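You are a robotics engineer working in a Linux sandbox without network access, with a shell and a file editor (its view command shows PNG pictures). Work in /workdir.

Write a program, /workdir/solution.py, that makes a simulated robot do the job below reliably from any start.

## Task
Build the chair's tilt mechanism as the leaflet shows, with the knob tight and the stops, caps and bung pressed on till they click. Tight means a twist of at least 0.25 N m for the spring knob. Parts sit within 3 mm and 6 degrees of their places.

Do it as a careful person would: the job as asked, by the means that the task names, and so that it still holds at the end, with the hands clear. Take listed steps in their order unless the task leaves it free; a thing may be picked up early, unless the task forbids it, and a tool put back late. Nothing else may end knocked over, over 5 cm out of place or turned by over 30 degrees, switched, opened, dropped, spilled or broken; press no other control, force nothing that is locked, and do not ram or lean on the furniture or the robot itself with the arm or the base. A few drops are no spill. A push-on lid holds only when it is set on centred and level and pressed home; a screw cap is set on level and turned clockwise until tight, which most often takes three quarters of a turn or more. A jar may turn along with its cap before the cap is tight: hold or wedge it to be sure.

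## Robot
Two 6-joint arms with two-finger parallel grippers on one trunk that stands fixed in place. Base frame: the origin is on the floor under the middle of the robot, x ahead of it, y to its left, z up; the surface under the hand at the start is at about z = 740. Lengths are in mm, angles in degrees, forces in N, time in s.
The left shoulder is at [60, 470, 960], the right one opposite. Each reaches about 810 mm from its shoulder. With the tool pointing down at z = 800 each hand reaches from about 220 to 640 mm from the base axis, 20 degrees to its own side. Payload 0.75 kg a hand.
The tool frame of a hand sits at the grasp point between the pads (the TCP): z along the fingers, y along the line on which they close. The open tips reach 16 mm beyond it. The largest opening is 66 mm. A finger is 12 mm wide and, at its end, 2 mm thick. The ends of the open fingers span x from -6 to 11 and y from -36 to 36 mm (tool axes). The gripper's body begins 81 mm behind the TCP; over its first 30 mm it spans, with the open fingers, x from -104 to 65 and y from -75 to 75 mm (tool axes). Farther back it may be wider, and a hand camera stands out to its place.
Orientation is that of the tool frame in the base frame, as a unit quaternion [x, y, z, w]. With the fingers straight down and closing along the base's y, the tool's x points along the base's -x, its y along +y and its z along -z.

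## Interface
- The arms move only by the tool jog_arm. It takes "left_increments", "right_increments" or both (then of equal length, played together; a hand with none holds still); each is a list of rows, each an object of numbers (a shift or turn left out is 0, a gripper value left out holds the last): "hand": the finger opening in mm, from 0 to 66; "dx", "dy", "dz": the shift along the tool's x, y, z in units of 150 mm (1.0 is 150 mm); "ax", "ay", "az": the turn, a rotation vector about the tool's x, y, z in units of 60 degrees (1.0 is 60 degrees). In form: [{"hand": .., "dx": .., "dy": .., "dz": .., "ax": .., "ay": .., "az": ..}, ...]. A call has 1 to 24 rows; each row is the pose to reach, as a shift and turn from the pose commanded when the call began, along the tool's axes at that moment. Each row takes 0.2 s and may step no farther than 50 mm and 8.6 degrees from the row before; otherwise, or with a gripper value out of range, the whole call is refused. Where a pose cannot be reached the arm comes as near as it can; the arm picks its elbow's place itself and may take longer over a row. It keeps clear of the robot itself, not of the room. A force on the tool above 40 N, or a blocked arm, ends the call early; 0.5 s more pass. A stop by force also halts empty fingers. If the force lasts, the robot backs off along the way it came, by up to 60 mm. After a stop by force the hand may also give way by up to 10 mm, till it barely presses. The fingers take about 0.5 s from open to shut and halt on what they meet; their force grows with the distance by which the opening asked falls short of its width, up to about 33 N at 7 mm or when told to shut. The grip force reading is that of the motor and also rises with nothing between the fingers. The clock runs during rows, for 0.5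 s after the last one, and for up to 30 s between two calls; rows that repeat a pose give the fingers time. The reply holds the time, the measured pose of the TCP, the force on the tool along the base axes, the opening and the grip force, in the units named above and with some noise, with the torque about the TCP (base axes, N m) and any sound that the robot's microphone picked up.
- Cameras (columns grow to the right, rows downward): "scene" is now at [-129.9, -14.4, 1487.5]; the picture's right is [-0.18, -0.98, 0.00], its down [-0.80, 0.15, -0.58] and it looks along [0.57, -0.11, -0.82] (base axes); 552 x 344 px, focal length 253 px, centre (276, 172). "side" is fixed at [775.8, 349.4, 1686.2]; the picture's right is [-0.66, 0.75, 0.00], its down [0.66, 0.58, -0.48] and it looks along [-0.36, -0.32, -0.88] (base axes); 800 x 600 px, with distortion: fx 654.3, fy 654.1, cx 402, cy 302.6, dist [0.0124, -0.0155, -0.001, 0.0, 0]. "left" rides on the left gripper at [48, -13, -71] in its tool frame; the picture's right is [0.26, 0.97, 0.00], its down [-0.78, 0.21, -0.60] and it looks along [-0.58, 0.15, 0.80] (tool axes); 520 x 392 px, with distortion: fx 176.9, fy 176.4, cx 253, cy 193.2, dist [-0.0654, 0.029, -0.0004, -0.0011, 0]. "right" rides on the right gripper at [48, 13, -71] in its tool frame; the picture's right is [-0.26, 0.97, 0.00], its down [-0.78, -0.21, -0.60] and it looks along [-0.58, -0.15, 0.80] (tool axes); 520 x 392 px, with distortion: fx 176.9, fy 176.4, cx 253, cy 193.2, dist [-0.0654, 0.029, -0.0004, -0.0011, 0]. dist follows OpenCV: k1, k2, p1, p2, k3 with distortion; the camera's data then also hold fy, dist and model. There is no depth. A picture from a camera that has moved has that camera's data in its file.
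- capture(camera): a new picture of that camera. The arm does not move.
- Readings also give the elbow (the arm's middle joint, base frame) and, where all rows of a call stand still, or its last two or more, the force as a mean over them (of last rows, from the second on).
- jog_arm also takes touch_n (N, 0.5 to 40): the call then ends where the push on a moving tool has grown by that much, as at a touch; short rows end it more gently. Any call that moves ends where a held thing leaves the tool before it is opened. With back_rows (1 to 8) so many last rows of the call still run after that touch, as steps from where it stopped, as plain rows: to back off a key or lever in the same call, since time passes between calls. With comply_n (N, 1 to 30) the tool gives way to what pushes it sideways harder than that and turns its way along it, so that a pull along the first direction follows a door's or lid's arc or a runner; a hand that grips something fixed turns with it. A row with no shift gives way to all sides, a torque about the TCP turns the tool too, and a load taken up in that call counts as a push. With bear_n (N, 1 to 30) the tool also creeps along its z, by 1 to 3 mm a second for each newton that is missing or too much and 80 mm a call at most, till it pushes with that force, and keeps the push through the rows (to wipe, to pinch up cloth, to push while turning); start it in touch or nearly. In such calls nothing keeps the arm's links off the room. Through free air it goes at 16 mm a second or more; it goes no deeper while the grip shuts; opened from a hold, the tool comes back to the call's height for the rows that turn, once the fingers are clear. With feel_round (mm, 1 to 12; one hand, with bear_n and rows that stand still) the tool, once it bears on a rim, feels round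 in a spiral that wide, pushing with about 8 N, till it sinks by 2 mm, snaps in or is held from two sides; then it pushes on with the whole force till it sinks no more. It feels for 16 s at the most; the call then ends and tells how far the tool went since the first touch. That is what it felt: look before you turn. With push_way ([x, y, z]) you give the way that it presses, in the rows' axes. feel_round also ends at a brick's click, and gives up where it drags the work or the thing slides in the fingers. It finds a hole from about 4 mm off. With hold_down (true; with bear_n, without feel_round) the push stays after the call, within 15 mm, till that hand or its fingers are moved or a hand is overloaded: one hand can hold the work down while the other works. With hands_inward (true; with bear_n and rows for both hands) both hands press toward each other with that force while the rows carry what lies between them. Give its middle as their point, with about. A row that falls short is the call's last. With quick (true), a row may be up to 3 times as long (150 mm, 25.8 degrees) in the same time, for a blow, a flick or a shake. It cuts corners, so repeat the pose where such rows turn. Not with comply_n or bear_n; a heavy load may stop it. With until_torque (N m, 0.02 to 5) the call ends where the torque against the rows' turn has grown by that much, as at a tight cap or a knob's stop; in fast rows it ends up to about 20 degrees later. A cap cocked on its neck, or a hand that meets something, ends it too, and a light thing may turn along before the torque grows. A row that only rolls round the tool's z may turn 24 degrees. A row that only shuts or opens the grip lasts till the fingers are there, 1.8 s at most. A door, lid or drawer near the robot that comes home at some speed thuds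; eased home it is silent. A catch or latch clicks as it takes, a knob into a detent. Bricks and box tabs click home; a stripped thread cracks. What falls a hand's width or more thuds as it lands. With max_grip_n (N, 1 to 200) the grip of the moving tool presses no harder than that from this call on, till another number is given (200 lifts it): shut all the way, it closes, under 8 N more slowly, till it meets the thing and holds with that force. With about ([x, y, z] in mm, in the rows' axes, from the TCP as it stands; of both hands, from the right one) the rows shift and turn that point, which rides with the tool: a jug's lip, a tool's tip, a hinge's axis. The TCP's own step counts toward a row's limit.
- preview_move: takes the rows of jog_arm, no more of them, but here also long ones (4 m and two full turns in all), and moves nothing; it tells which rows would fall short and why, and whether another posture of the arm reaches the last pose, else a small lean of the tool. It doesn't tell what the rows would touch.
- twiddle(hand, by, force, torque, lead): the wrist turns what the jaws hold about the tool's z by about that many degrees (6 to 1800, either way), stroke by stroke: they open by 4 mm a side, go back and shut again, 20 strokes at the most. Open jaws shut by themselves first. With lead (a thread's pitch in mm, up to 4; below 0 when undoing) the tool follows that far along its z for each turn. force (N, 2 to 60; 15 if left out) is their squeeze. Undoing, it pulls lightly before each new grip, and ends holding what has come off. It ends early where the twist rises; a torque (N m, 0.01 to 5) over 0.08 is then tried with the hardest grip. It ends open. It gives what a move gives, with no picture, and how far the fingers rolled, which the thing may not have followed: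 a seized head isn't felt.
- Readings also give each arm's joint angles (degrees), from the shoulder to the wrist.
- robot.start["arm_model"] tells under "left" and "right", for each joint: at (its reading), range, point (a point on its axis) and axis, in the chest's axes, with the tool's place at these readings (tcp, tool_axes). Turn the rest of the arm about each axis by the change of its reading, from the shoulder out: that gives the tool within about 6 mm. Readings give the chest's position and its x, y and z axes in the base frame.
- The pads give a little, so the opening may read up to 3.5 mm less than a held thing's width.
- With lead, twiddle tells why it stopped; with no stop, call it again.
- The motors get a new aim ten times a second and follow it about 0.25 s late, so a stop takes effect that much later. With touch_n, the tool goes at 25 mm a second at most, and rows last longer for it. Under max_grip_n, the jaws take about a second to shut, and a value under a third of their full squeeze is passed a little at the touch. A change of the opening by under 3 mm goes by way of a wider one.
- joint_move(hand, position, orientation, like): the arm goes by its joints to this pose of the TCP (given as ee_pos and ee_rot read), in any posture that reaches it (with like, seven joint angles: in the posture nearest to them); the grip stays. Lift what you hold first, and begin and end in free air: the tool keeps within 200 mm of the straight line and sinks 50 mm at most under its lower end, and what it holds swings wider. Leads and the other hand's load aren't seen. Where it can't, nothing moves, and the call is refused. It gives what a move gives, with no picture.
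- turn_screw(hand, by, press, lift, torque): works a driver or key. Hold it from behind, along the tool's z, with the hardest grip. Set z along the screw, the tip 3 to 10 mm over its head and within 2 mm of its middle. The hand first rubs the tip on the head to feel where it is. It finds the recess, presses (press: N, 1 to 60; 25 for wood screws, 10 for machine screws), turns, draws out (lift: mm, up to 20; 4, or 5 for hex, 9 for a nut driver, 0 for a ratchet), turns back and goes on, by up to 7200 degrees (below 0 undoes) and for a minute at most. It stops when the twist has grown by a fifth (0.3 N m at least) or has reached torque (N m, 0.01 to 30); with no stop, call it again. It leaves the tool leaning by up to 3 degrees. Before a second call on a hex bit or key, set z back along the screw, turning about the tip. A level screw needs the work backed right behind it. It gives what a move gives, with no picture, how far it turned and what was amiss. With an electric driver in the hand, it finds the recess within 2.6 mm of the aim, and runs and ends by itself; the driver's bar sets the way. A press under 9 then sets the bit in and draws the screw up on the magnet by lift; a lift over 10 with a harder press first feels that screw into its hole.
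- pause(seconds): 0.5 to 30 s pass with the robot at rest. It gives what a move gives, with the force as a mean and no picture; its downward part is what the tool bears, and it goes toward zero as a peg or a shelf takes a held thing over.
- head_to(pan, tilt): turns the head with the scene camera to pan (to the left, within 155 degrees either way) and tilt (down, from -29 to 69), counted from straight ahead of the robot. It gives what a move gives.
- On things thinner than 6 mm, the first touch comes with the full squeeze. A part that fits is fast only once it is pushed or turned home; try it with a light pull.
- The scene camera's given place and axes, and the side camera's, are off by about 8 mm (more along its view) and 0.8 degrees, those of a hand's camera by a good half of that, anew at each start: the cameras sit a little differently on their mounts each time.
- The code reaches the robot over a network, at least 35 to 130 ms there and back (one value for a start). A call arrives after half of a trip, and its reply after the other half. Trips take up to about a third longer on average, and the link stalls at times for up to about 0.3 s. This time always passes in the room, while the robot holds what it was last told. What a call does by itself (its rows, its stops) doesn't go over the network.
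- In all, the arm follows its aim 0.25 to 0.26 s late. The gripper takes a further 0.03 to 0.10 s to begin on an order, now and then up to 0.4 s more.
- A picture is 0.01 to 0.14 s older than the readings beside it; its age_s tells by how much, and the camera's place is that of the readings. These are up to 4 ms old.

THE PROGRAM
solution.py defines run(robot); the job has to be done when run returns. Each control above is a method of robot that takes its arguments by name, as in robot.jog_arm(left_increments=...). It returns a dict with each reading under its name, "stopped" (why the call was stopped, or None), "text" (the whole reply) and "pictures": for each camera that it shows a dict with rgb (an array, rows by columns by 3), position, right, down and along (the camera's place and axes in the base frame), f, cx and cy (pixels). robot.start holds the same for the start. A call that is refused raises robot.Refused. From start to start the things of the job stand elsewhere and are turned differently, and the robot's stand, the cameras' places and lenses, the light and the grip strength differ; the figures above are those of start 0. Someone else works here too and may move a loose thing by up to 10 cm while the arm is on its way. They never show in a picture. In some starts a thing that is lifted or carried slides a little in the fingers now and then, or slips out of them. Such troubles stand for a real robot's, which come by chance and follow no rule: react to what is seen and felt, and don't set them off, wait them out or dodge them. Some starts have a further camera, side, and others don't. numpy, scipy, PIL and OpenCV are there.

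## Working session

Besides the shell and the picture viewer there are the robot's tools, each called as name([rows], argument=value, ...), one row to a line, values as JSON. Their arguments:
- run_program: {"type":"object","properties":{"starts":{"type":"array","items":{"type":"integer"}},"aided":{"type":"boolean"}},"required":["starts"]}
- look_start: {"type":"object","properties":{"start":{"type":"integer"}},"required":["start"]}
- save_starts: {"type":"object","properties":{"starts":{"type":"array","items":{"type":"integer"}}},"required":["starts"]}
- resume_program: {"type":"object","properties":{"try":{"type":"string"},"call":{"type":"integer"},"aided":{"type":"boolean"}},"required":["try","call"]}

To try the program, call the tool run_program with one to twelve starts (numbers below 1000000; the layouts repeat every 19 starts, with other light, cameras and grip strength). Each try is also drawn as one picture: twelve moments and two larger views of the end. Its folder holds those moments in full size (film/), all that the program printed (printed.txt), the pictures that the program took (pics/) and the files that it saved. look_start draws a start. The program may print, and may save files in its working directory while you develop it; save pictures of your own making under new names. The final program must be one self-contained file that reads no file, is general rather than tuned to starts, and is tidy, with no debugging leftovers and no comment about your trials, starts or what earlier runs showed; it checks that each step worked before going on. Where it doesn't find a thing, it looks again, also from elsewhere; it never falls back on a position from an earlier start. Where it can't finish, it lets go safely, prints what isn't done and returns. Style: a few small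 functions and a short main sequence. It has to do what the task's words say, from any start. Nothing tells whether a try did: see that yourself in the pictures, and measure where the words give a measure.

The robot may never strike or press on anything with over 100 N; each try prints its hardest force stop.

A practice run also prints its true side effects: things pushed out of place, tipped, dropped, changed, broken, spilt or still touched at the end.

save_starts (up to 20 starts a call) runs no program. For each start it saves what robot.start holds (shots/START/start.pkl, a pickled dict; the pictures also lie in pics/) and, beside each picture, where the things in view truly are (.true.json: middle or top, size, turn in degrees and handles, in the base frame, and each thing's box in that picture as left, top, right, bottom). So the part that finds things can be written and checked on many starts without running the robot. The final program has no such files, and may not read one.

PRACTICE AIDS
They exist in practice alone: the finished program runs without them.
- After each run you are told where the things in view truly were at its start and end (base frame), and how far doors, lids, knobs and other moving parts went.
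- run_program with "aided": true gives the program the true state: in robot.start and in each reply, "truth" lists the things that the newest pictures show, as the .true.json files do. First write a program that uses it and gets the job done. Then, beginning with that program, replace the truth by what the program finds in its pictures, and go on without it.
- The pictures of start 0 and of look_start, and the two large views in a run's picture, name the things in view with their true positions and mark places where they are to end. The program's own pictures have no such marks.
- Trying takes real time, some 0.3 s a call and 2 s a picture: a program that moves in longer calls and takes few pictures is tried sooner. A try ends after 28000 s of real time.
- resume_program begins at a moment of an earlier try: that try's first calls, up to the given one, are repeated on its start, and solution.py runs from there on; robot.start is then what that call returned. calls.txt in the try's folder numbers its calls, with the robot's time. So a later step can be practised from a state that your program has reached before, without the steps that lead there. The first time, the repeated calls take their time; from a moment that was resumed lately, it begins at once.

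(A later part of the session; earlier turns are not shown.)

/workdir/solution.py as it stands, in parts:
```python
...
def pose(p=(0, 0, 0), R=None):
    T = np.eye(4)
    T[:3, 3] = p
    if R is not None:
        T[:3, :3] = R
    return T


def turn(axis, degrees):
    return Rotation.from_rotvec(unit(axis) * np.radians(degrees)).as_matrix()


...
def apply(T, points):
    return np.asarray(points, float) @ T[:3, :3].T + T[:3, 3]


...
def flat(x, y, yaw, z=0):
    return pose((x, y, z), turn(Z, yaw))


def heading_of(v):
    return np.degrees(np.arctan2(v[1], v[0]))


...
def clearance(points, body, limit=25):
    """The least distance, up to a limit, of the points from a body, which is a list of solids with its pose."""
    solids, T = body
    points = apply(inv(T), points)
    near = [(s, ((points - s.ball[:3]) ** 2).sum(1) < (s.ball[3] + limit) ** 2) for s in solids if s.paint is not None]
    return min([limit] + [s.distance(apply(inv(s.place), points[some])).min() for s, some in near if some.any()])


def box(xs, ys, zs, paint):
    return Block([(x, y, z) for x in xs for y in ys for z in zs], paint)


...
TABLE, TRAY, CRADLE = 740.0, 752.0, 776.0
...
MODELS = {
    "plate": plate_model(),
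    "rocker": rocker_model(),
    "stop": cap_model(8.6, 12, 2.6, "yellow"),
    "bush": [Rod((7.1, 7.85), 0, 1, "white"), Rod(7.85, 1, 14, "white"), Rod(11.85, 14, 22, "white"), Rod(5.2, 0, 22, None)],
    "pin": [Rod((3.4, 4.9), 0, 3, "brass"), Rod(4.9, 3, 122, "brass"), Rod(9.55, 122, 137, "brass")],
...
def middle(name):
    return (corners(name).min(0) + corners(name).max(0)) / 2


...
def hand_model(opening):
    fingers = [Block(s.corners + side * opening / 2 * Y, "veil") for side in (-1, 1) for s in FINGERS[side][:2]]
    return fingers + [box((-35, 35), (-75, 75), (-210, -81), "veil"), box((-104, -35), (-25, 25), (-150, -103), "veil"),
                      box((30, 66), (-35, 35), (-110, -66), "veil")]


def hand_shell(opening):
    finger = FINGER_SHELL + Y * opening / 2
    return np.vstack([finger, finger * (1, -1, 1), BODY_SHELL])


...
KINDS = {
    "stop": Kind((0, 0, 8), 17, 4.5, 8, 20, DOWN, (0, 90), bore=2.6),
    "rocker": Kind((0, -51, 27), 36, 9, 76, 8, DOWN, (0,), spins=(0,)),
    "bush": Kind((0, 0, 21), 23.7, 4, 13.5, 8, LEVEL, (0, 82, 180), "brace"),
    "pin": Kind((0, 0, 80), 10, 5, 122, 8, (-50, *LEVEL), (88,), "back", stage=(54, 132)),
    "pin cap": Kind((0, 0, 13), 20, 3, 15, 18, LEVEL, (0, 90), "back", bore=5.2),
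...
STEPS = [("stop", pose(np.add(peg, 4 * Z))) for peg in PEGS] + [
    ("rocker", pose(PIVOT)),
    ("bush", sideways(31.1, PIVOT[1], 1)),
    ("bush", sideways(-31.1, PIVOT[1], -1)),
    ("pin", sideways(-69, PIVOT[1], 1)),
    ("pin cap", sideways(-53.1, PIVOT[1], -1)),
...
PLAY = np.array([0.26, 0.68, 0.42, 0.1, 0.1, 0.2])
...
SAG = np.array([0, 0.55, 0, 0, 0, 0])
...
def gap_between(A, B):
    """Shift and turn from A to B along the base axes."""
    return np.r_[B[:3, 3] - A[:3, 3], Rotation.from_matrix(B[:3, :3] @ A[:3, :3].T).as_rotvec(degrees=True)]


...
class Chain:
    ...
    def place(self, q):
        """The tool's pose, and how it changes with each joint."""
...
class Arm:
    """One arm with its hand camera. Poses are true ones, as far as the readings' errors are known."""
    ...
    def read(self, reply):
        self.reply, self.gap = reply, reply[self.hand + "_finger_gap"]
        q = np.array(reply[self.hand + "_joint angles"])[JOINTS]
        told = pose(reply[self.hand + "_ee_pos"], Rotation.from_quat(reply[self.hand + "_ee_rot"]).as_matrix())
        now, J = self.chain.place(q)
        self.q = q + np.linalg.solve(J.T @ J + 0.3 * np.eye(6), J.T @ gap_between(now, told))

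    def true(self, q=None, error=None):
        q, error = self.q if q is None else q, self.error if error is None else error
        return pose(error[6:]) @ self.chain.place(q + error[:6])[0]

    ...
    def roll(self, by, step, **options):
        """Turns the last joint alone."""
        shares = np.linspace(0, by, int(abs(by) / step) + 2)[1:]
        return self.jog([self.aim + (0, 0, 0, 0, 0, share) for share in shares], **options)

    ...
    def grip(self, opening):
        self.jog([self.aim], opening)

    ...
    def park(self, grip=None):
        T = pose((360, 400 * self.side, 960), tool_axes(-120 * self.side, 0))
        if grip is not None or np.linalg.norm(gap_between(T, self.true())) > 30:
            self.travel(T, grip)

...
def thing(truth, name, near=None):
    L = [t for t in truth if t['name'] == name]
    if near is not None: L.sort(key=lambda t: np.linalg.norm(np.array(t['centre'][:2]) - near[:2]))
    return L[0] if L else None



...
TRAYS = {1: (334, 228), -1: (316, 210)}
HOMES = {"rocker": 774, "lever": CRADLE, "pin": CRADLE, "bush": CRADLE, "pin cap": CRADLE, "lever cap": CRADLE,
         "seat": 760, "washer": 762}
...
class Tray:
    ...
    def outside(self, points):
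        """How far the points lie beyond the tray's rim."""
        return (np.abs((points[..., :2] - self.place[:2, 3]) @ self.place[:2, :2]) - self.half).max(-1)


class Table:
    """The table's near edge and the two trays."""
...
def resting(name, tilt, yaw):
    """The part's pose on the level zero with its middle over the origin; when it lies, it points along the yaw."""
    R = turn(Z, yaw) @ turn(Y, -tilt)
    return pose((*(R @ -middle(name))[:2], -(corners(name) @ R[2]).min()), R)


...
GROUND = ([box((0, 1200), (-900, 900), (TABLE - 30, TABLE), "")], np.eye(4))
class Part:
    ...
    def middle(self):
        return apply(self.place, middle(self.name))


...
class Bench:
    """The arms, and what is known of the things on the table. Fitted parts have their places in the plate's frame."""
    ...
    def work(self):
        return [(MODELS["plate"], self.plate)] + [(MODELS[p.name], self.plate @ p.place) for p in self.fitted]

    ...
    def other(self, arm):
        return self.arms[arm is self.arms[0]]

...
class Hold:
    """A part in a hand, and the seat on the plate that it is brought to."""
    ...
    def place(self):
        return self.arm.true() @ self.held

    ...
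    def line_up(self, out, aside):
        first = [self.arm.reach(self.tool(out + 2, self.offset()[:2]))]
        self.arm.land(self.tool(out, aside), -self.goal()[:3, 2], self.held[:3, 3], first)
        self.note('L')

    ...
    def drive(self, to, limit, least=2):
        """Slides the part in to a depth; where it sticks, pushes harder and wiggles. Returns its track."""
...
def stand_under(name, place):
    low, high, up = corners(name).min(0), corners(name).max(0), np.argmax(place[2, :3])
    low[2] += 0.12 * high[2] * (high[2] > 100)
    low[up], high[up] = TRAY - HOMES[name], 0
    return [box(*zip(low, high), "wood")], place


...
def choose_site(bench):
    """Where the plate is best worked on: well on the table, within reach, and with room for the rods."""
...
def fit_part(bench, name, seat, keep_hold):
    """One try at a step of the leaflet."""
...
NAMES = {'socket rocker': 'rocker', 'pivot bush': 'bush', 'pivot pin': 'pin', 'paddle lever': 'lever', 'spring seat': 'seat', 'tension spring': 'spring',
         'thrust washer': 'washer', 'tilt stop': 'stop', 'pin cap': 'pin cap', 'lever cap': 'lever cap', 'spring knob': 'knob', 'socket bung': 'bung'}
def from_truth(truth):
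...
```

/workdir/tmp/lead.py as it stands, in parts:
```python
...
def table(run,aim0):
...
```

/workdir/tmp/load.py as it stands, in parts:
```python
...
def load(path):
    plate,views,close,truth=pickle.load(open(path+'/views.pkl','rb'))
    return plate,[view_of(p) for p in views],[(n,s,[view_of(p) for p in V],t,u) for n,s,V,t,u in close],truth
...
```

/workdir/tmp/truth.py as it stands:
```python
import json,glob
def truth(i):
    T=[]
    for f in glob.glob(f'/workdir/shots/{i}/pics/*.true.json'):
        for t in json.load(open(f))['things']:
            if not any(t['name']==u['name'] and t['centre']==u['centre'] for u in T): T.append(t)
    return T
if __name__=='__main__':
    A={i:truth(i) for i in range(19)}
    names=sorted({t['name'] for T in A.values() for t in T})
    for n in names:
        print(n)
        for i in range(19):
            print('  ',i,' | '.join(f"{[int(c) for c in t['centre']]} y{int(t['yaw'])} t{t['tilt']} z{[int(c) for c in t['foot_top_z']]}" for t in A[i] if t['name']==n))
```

```bash
cd /workdir/tmp; cat > mock.py <<'E'
"""dry run of the plans on true layouts, no pictures"""
import sys,pickle,time,os
sys.path.insert(0,'/workdir');sys.path.insert(0,'/workdir/tmp')
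src=open('/workdir/solution.py').read()
g={'__name__':'sol'};exec(compile(src,'solution.py','exec'),g);globals().update({k:v for k,v in g.items() if not k.startswith('__')})
from truth import truth
VERB=os.environ.get('V')
def say(*a):
    if VERB or a[0] in('TROUBLE',) or (isinstance(a[0],str) and a[0].split()[0:1] in(['plans'],['drag'],['spin'],['laying'],['edge'],['brace'],['HIT']) ): LOG.append(' '.join(str(x) for x in a))
g['say']=say;g['verify']=g['noted']=g['checkpoint']=lambda *a:None;g['extra']=lambda r:[]
class R:
    n=0;Refused=KeyError
def jog(self,aims,grip=None,**o):
    R.n+=1;last=self.aim
    for a in aims:
        d=gap_between(self.chain.place(last)[0],self.chain.place(a)[0]);last=a
        assert np.linalg.norm(d[:3])<50 and (np.linalg.norm(d[3:])<8.6 or np.linalg.norm(d[:3])<1),d
        assert np.all(np.abs(a)[5]<178),a
        self.q=np.clip(self.q,a-SAG-PLAY,a-SAG+PLAY)
        pts=apply(self.true(),hand_shell(self.gap if grip is None or grip==0 else grip));other=B.other(self)
        near=[p for p in B.loose if p.place is not None and np.linalg.norm(p.middle()-self.true()[:3,3])<70]
        held=self.busy.part if isinstance(self.busy,Hold) else None
        bodies=[('table',GROUND),('hand',(hand_model(other.gap),other.true())),('plate',B.work()[0])]+[('tray',b) for b in B.table.bodies]+[(p.name,(MODELS[p.name],p.place)) for p in B.loose if p not in near and p is not held and p.place is not None]
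        for n,b in bodies:
            c=clearance(pts,b)
            fn=[f.name for f in __import__('traceback').extract_stack() if f.filename=='solution.py'] if c<-2 else 0
            if c<(-2 if n!='hand' else -2) and not(n=='plate' and ('spin' in fn or 'drag' in fn or 'steady' in fn)): 
                s='HIT %s %s %s'%(self.hand,n,fn[1:4])
                if s not in LOG: LOG.append(s)
    assert len(aims)<=24
    self.aim=np.array(aims[-1])
    if grip is not None:
        self.gap=grip
        if grip==0 and hasattr(R,'closing'): self.gap=R.closing
    self.reply={'text':'',self.hand+'_ft_torque':[0,0,0]}
    return 'until_torque' not in o
Arm.jog=jog
oc=Hold.close
def close(s,place): R.closing=s.kind.width;oc(s,place)
Hold.close=close
class V: place=np.eye(4)
Arm.look=lambda s:V();Bench.relock=lambda *a:None
g['likeness']=lambda n,p,v,b,m=np.eye(4)[None],w=1:1-np.linalg.norm(m[:,:3,3],axis=1)/100
def adj(n,p,*a,**k): return p
adj.last=();g['adjust']=adj
def ident(name,spot,*a):
    p=min((p for p in B.loose if p.name==name),key=lambda p:np.linalg.norm(p.middle()[:2]-spot))
    P=p.place;t=np.degrees(np.arccos(np.clip(P[2,2],-1,1)))
    if getattr(p,'laid',0):
        tilt=min(p.kind.tilts,key=lambda a:abs(a-t));c=p.middle();z=TRAY if any(tr.outside(c)<0 for tr in B.table.trays) else TABLE
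        P=pose((*c[:2],z))@resting(name,tilt,heading_of(-P[:3,2]) if tilt%180 else heading_of(P[:,0]))
    return 1,P
g['identify']=ident;g['bore_seen']=lambda *a:1
od=Hold.set_down
def sd(s,p): od(s,p);s.part.laid=1
Hold.set_down=sd
g['start_thread']=lambda h:(h.line_up(18,(0,0)),h.drive(9,4),h.arm.roll(290,20))
def tight(h):
    h.arm.grip(64);h.arm.roll(-150-h.arm.q[5],22);h.arm.roll(300,22)
g['tighten']=tight
def one(i,seed=0):
    global B,LOG
    LOG=[];t0=time.time();R.n=0;rng=np.random.default_rng(seed+i)
    R.start=pickle.load(open(f'/workdir/shots/{i}/start.pkl','rb'));T=truth(i);B=Bench(R)
    t=thing(T,'cheek plate');B.plate=flat(*t['centre'][:2],t['yaw'],TABLE)
    ro,pin,se=thing(T,'socket rocker'),thing(T,'pivot pin'),thing(T,'spring seat')
    B.table=Table.__new__(Table);B.table.trays=[]
    for side,c,yaw,off in((1,ro['centre'],ro['yaw'],(-122,0,0)),(-1,pin['centre'],se['yaw']+90,(117,3,0))):
        tr=Tray.__new__(Tray);tr.side,tr.half=side,np.divide(TRAYS[side],2);tr.place=flat(*c[:2],yaw,TABLE)@pose(off)
        tr.solids=[box(tr.half[0]*np.array((-1,1)),tr.half[1]*np.array((-1,1)),(0,12),'wood')];B.table.trays.append(tr)
    B.table.bodies=[(t.solids,t.place) for t in B.table.trays];B.table.edge=min(t.place[0,3]-t.half[0] for t in B.table.trays)-25
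    B.loose=from_truth(T)
    for p in B.loose:
        if p.name in HOMES: p.sure=True;B.stands.append(stand_under(p.name,p.place))
        else:
            t=thing(T,[k for k,v in NAMES.items() if v==p.name][0],p.middle())
            Rm=turn(Z,rng.uniform(0,360))@turn(Y,-t['tilt']);p.place=pose(t['centre']-Rm@middle(p.name),Rm)
    B.site=choose_site(B);say('edge',round(B.table.edge),'site',B.site[:2,3])
    for a in B.arms: a.park(66)
    fails=0
    while len(B.fitted)<15 and fails<2:
        k=len(B.fitted)
        try: fit_part(B,*STEPS[k],k+1<15 and KINDS[STEPS[k+1][0]].support=='back');fails=0
        except Trouble as e:
            import traceback;say('TROUBLE',k,e,[f.name for f in traceback.extract_tb(e.__traceback__)][2:]);fails+=1
    print('=====',i,'fitted',len(B.fitted),'calls',R.n,round(time.time()-t0),'s');print('\n'.join(LOG))
for i in sys.argv[1:]: one(int(i))
E
OMP_NUM_THREADS=1 python mock.py 0
```

```text
===== 0 fitted 0 calls 2 1 s
edge 271 site [371.03 -70.  ]
drag left [np.int64(-1), np.int64(-90), np.int64(-40)] [-153.81  -39.75    0.  ] inf
TROUBLE 0 the plate is out of reach ['place_plate', 'drag']
drag left [np.int64(-1), np.int64(-90), np.int64(-40)] [-153.81  -39.75    0.  ] inf
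TROUBLE 0 the plate is out of reach ['place_plate', 'drag']
```

```bash
cd /workdir; wc -l src/*.py; cat src/geo.py src/edge.py
```

```text
   22 src/aid.py
  288 src/arm.py
   56 src/dbg.py
  145 src/edge.py
  178 src/find.py
  218 src/geo.py
  279 src/hands.py
  402 src/job.py
  147 src/parts.py
   96 src/plan.py
  126 src/survey.py
   42 src/y1.py
   51 src/y2.py
 2050 total
import cv2
import numpy as np
from scipy.spatial import ConvexHull
from scipy.spatial.transform import Rotation

X, Y, Z = np.eye(3)


def unit(v):
    v = np.asarray(v, float)
    return v / np.maximum(np.linalg.norm(v, axis=-1, keepdims=True), 1e-12)


def pose(p=(0, 0, 0), R=None):
    T = np.eye(4)
    T[:3, 3] = p
    if R is not None:
        T[:3, :3] = R
    return T


def turn(axis, degrees):
    return Rotation.from_rotvec(unit(axis) * np.radians(degrees)).as_matrix()


def inv(T):
    return pose(-T[:3, :3].T @ T[:3, 3], T[:3, :3].T)


def apply(T, points):
    return np.asarray(points, float) @ T[:3, :3].T + T[:3, 3]


def to_pose(v):
    """Pose from a shift in mm and a rotation vector in degrees."""
    return pose(v[:3], Rotation.from_rotvec(v[3:6], degrees=True).as_matrix())


def to_vector(T):
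    return np.r_[T[:3, 3], Rotation.from_matrix(T[:3, :3]).as_rotvec(degrees=True)]


def flat(x, y, yaw, z=0):
    return pose((x, y, z), turn(Z, yaw))


def heading_of(v):
    return np.degrees(np.arctan2(v[1], v[0]))


def wrapped(degrees):
    return (degrees + 180) % 360 - 180


def frame(z, x=None):
    """Axes with the given z, and x as near as possible to the given one."""
    z = unit(z)
    if x is None:
        x = X if abs(z[0]) < 0.8 else Y
    y = unit(np.cross(z, x))
    return np.column_stack([np.cross(y, z), y, z])


def dots(a, b, step):
    """Points and tangents along a straight edge."""
    n = max(2, int(round(np.linalg.norm(b - a) / step)))
    return np.c_[a + np.outer((np.arange(n) + 0.5) / n, b - a), np.tile(unit(b - a), (n, 1))]


def ball(points):
    """Centre and radius of a ball round the points."""
    return np.r_[points.mean(0), np.linalg.norm(points - points.mean(0), axis=1).max() + 0.1]


class Block:
    """A convex body with flat faces. Without paint it is a hole."""

    def __init__(self, corners, paint):
        self.place, self.paint, self.corners = np.eye(4), paint, np.array(corners, float)
        self.ball = ball(self.corners)
        self.planes = np.unique(ConvexHull(self.corners).equations.round(7) + 0.0, axis=0)
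        on = np.abs(self.corners @ self.planes[:, :3].T + self.planes[:, 3]) < 1e-4
        self.sides = [(self.corners[i], self.corners[j])
                      for i in range(len(on)) for j in range(i) if (on[i] & on[j]).sum() > 1]

    def span(self, eye, rays):
        """Where each ray enters and leaves, and the numbers of the faces there."""
        slope = rays @ self.planes[:, :3].T
        t = -(self.planes[:, :3] @ eye + self.planes[:, 3]) / np.where(slope == 0, 1e-9, slope)
        near, far = np.where(slope < 0, t, -np.inf), np.where(slope >= 0, t, np.inf)
        return near.max(1), far.min(1), near.argmax(1), far.argmin(1)

    def edges(self, eye, step):
        return np.vstack([dots(a, b, step) for a, b in self.sides])

    def distance(self, points):
        return (points @ self.planes[:, :3].T + self.planes[:, 3]).max(1)


class Rod:
    """A cylinder or a blunt cone along an axis. Without paint it is a hole."""

    def __init__(self, radius, start, end, paint, at=(0, 0, 0), axis=Z):
        self.place = pose(np.add(at, axis * start), frame(axis * np.sign(end - start)))
        self.paint, self.radii, self.length = paint, np.broadcast_to(radius, 2), abs(end - start)
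        self.taper = (self.radii[1] - self.radii[0]) / self.length
        self.corners = np.array([(r * np.cos(a), r * np.sin(a), z) for r, z in zip(self.radii, (0, self.length))
                                 for a in np.arange(8) * np.pi / 4])
        self.ball = ball(apply(self.place, self.corners))

    def span(self, eye, rays):
        dz = np.where(rays[:, 2] == 0, 1e-9, rays[:, 2])
        flat = np.sort(np.c_[-eye[2] / dz, (self.length - eye[2]) / dz], axis=1)
        r, dr = self.radii[0] + self.taper * eye[2], self.taper * dz
        A, B = (rays[:, :2] ** 2).sum(1) - dr * dr + 1e-12, rays[:, :2] @ eye[:2] - r * dr
        root = np.sqrt(np.maximum(B * B - A * (eye[:2] @ eye[:2] - r * r), 0))
        a, b = (-B - root) / A, (-B + root) / A
        a, b = np.where((A < 0) & (dr < 0), -np.inf, a), np.where((A < 0) & (dr > 0), np.inf, b)
        return np.maximum(a, flat[:, 0]), np.minimum(b, flat[:, 1]), 1 * (a > flat[:, 0]), 1 * (b < flat[:, 1])

    def edges(self, eye, step):
        out = []
        for r, z in zip(self.radii, (0, self.length)):
            a = np.linspace(0, 2 * np.pi, max(12, int(round(6.3 * r / step))), endpoint=False)
            out.append(np.c_[r * np.cos(a), r * np.sin(a), 0 * a + z, -np.sin(a), np.cos(a), 0 * a])
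        wide = np.arccos(np.clip((self.radii[0] + self.taper * eye[2]) / max(np.hypot(*eye[:2]), 1e-6), -1, 1))
        for a in np.arctan2(eye[1], eye[0]) + np.array([-wide, wide]):
            side = np.array([np.cos(a), np.sin(a), 0])
            out.append(dots(side * self.radii[0], side * self.radii[1] + Z * self.length, step))
        return np.vstack(out)

    def distance(self, points):
        z = points[:, 2]
        return np.maximum(np.hypot(points[:, 0], points[:, 1]) - self.radii.max(), np.maximum(-z, z - self.length))


def clearance(points, body, limit=25):
    """The least distance, up to a limit, of the points from a body, which is a list of solids with its pose."""
    solids, T = body
    points = apply(inv(T), points)
    near = [(s, ((points - s.ball[:3]) ** 2).sum(1) < (s.ball[3] + limit) ** 2) for s in solids if s.paint is not None]
    return min([limit] + [s.distance(apply(inv(s.place), points[some])).min() for s, some in near if some.any()])


def box(xs, ys, zs, paint):
    return Block([(x, y, z) for x in xs for y in ys for z in zs], paint)


def cast(bodies, rays):
    """Distance, paint and face that each ray from the origin meets first.

    A body is a list of solids with its pose; its holes go through that body alone.
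    """
    depth, paint, face = np.full(len(rays), np.inf), np.full(len(rays), "", "U8"), np.full(len(rays), -1)
    ahead, count = unit(rays.sum(0)), 0
    spread = np.arccos(min(1, (rays @ ahead).min(initial=1)))
    for solids, T in bodies:
        balls = np.array([s.ball for s in solids])
        centres = apply(T, balls[:, :3])
        far = np.linalg.norm(centres, axis=1)
        off = np.arccos(np.clip(centres @ ahead / far, -1, 1)) - np.arcsin(np.minimum(balls[:, 3] / far, 1))
        solids = [s for s, near in zip(solids, (off < spread) | (far < balls[:, 3])) if near]
        spans = []
        for s in solids:
            back = inv(T @ s.place)
            spans.append(s.span(back[:3, 3], rays @ back[:3, :3].T))
        holes = [span for s, span in zip(solids, spans) if s.paint is None]
        for s, (near, far, side, _) in zip(solids, spans):
            count += 1000
            if s.paint is None:
                continue
            for k, (a, b, _, wall) in enumerate(holes):
                inside = (a <= near + 1e-6) & (near < b)
                near, side = np.where(inside, b, near), np.where(inside, 20 * (k + 1) + wall, side)
            hit = (near < far - 1e-5) & (far > 0) & (near < depth)
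            depth[hit], paint[hit], face[hit] = near[hit], s.paint, count + side[hit]
    return depth, paint, face


class View:
    """One picture with its lens; points are in the camera's frame."""

    def __init__(self, picture):
        self.f = np.array([picture["f"], picture.get("fy", picture["f"])])
        self.centre = np.array([picture["cx"], picture["cy"]])
        self.dist = np.array(picture.get("dist", np.zeros(5)), float)
        axes = np.column_stack([picture[k] for k in ("right", "down", "along")])
        self.place = pose(picture["position"], Rotation.from_matrix(axes).as_matrix())
        self.rgb, self.white, self.maps, self.veils = picture["rgb"].astype(np.float32), np.ones(3), {}, []

    def _bend(self, q):
        k1, k2, p1, p2, k3 = self.dist
        x, y = q[..., 0], q[..., 1]
        r = np.minimum(x * x + y * y, 6.0)
        g = 1 + r * (k1 + r * (k2 + r * k3))
        return np.stack([x * g + 2 * p1 * x * y + p2 * (r + 2 * x * x),
                         y * g + 2 * p2 * x * y + p1 * (r + 2 * y * y)], -1)

    def pixels(self, points):
        return self._bend(points[..., :2] / np.maximum(points[..., 2:], 1e-3)) * self.f + self.centre

    def rays(self, pixels):
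        goal = (np.asarray(pixels, float) - self.centre) / self.f
        q = goal.copy()
        for _ in range(12):
            q += 0.85 * (goal - self._bend(q))
        return unit(np.concatenate([q, np.ones(q.shape[:-1] + (1,))], -1))

    def seen(self, bodies):
        """The room's bodies as they lie in the camera's frame, with what hides them."""
        back = inv(self.place)
        return self.veils + [(solids, back @ T) for solids, T in bodies]

    def inside(self, pixels, margin=3):
        h, w = self.rgb.shape[:2]
        return np.all((pixels > margin) & (pixels < (w - 1 - margin, h - 1 - margin)), axis=-1)


from geo import *

HUES = {"yellow": (0.16, -1.0), "red": (1.1, -0.08), "blue": (-0.35, 0.5), "orange": (0.83, -0.66),
        "green": (-0.65, -0.34), "brass": (0.2, -0.75), "wood": (0.17, -0.27)}


def colour_cast(views):
    """The colour that grey things have in a camera's pictures."""
    colours = np.vstack([view.rgb[::4, ::4].reshape(-1, 3) for view in views]) + 4
    grey = colours[(np.ptp(np.log(colours), axis=1) < 0.3) & (colours.mean(1) > 70)]
    return np.median(grey / grey[:, 1:2], axis=0) if len(grey) > 200 else np.ones(3)


def look_of(view, paint):
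    """A map that is high where the picture has this paint."""
    if paint not in view.maps:
        if "rgb" not in view.maps:
            view.maps["rgb"] = np.log(cv2.GaussianBlur(view.rgb, (0, 0), 0.6) / view.white + 8).astype(np.float32)
        r, g, b = cv2.split(view.maps["rgb"])
        tint = np.hypot(r - g, b - g)
        if paint == "":
            out = 0 * g
        elif paint in ("dark", "finger"):
            out = -np.maximum(g, r)
        elif paint in ("steel", "white"):
            out = 0.5 * b - 1.5 * tint
        elif paint == "wood":
            out = np.maximum(0.3 - np.hypot(r - g - HUES[paint][0], b - g - HUES[paint][1]), -0.1)
        else:
            along = unit(HUES[paint])
            u, v = (r - g) * along[0] + (b - g) * along[1], (r - g) * along[1] - (b - g) * along[0]
            out = np.clip(u - np.abs(v), 0, 1.5)
        view.maps[paint] = out.astype(np.float32)
    return view.maps[paint]


def sample(image, pixels):
    p = pixels.astype(np.float32)
    return cv2.remap(image, p[..., 0], p[..., 1], cv2.INTER_LINEAR, borderMode=cv2.BORDER_REPLICATE)


def outline(view, body, others=(), step=2.5, creases=False):
    """The body's visible edges between unlike paints: points in its own frame, outward normals, paints."""
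    solids, T = body
    rows = []
    for s in solids:
        e = s.edges(inv(T @ s.place)[:3, 3], step)
        rows.append(np.c_[apply(s.place, e[:, :3]), e[:, 3:] @ s.place[:3, :3].T])
    rows = np.vstack(rows)
    P = apply(T, rows[:, :3])
    uv = view.pixels(P)
    keep = (P[:, 2] > 15) & view.inside(uv, 4)
    rows, P, uv = rows[keep], P[keep], uv[keep]
    along = unit(view.pixels(P + 0.05 * rows[:, 3:] @ T[:3, :3].T) - uv)
    normal = np.c_[along[:, 1], -along[:, 0]]
    offsets = np.array([-2.0, -0.15, 0.15, 2.0])[:, None, None]
    depth, paint, face = (a.reshape(4, -1) for a in
                          cast([body, *others], view.rays(uv + offsets * normal).reshape(-1, 3)))
    far = np.linalg.norm(P, axis=1)
    keep = (depth[1:3].max(0) > far - 1.0) & (np.abs(depth[1:3].min(0) - far) < 4)
    keep &= (paint[1] != paint[2]) | (creases & (face[1] != face[2]))
    keep &= (paint[0] == paint[1]) & (paint[2] == paint[3]) & ~np.any(paint == "veil", axis=0)
    flip = depth[0] > depth[3]
    normal[flip], paint[:, flip] = -normal[flip], paint[::-1, flip]
    return rows[keep, :3], normal[keep], paint[1, keep], paint[2, keep]


def contrast(view, pixels, behind, ahead):
    """For rows of pixels across edges: how much more each looks like the paint behind than the one ahead."""
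    out = np.zeros(pixels.shape[:2], np.float32)
    for paints, sign in ((behind, 1), (ahead, -1)):
        for paint in set(paints):
            out[paints == paint] += sign * sample(look_of(view, paint), pixels[paints == paint])
    return out


def find_edges(view, uv, normal, behind, ahead, reach):
    """How far along its normal each edge lies in the picture, and how clear it is."""
    s = np.arange(-reach - 2, reach + 2.1, 0.5)
    pixels = uv[:, None] + s[:, None] * normal[:, None]
    level = contrast(view, pixels, behind, ahead)
    fall = level[:, 2:-6] - level[:, 6:-2]
    same = behind == ahead
    if same.any():
        level = sample(look_of(view, "dark"), pixels[same])
        fall[same] = np.abs(level[:, 2:-6] - level[:, 6:-2])
    best = (np.sqrt(np.maximum(fall, 0)) * np.exp(-0.5 * (s[4:-4] / (1.2 * reach)) ** 2)).argmax(1)
    rows = np.arange(len(uv))
    shift = s[4:-4][best]
    for _ in range(2):
        colours = sample(view.rgb, uv[:, None] + (shift[:, None] + np.arange(-4, 5) * 0.4)[..., None] * normal[:, None])
        jump = colours[:, 0] - colours[:, -1]
        share = np.einsum("nsc,nc->ns", colours - colours[:, -1:], jump) / ((jump ** 2).sum(1)[:, None] + 1e-6)
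        shift = shift + np.clip((np.clip(share, -0.2, 1.2).sum(1) - 4.5) * 0.4, -0.6, 0.6)
    clear = np.clip((fall[rows, best] - 0.06) / 0.2, 0, 1) * np.clip(np.linalg.norm(jump, axis=1) / 25, 0, 1)
    return shift, clear


def fit(scenes, spread, reaches=(8, 5, 3, 2), start=None, step=2.5, creases=False):
    """Moves models onto their edges in pictures.

    A scene is (view, solids, pose in the camera as a function of the unknowns, other bodies
    as such a function). The unknowns are expected at zero within their spread, and each
    outline may look a little too wide or narrow. Returns the unknowns, their covariance, and
    for each scene the count of edge points that fit and of all.
    """
    n = len(spread)
    spread = np.r_[spread, np.full(len(scenes), 0.4)]
    x = np.r_[np.zeros(n) if start is None else start, np.zeros(len(scenes))]
    for reach in reaches:
        found = []
        for view, solids, where, others in scenes:
            P, normal, behind, ahead = outline(view, (solids, where(x[:n])), others(x[:n]), step, creases)
            uv = view.pixels(apply(where(x[:n]), P))
            shift, clear = find_edges(view, uv, normal, behind, ahead, reach) if len(P) else (uv[:, 0], uv[:, 0])
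            found.append((view, where, P, normal, uv + shift[:, None] * normal, clear))

        def misses(x):
            return np.concatenate([((view.pixels(apply(where(x[:n]), P)) - goal) * normal).sum(1) + wider
                                   for (view, where, P, normal, goal, _), wider in zip(found, x[n:])])

        clear = np.concatenate([f[-1] for f in found])
        r = misses(x)
        J = np.column_stack([(misses(x + d) - r) / 0.01 for d in 0.01 * np.eye(len(x))])
        for scale in np.geomspace(reach, max(0.45, reach / 6), 6):
            w = clear / (1 + (r / scale) ** 2) ** 2 / max(1.0, scale) ** 2
            information = J.T @ (w[:, None] * J) + np.diag(spread ** -2)
            x = x - np.linalg.solve(information, J.T @ (w * r) + x / spread ** 2)
            r = misses(x)
    good = np.split((np.abs(r) < 1) & (clear > 0.2), np.cumsum([len(f[2]) for f in found])[:-1])
    return x[:n], np.linalg.inv(information)[:n, :n], [(int(g.sum()), len(g)) for g in good]


def scan(view, body, others, moves, width=2.0, step=3.0):
    """How well the body's outline suits the picture after each of these moves (poses in the camera)."""
    P, normal, behind, ahead = outline(view, body, others, step)
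    if len(P) < 8:
        return np.zeros(len(moves))
    uv = view.pixels(np.einsum("mij,nj->nmi", moves[:, :3, :3], P) + moves[:, :3, 3])
    fall = sum(s * contrast(view, uv - s * width * normal[:, None], behind, ahead) for s in (1, -1))
    return np.tanh(fall / 0.6).mean(0)


def grid(*axes):
    return np.stack(np.meshgrid(*axes, indexing="ij"), -1).reshape(-1, len(axes))
```

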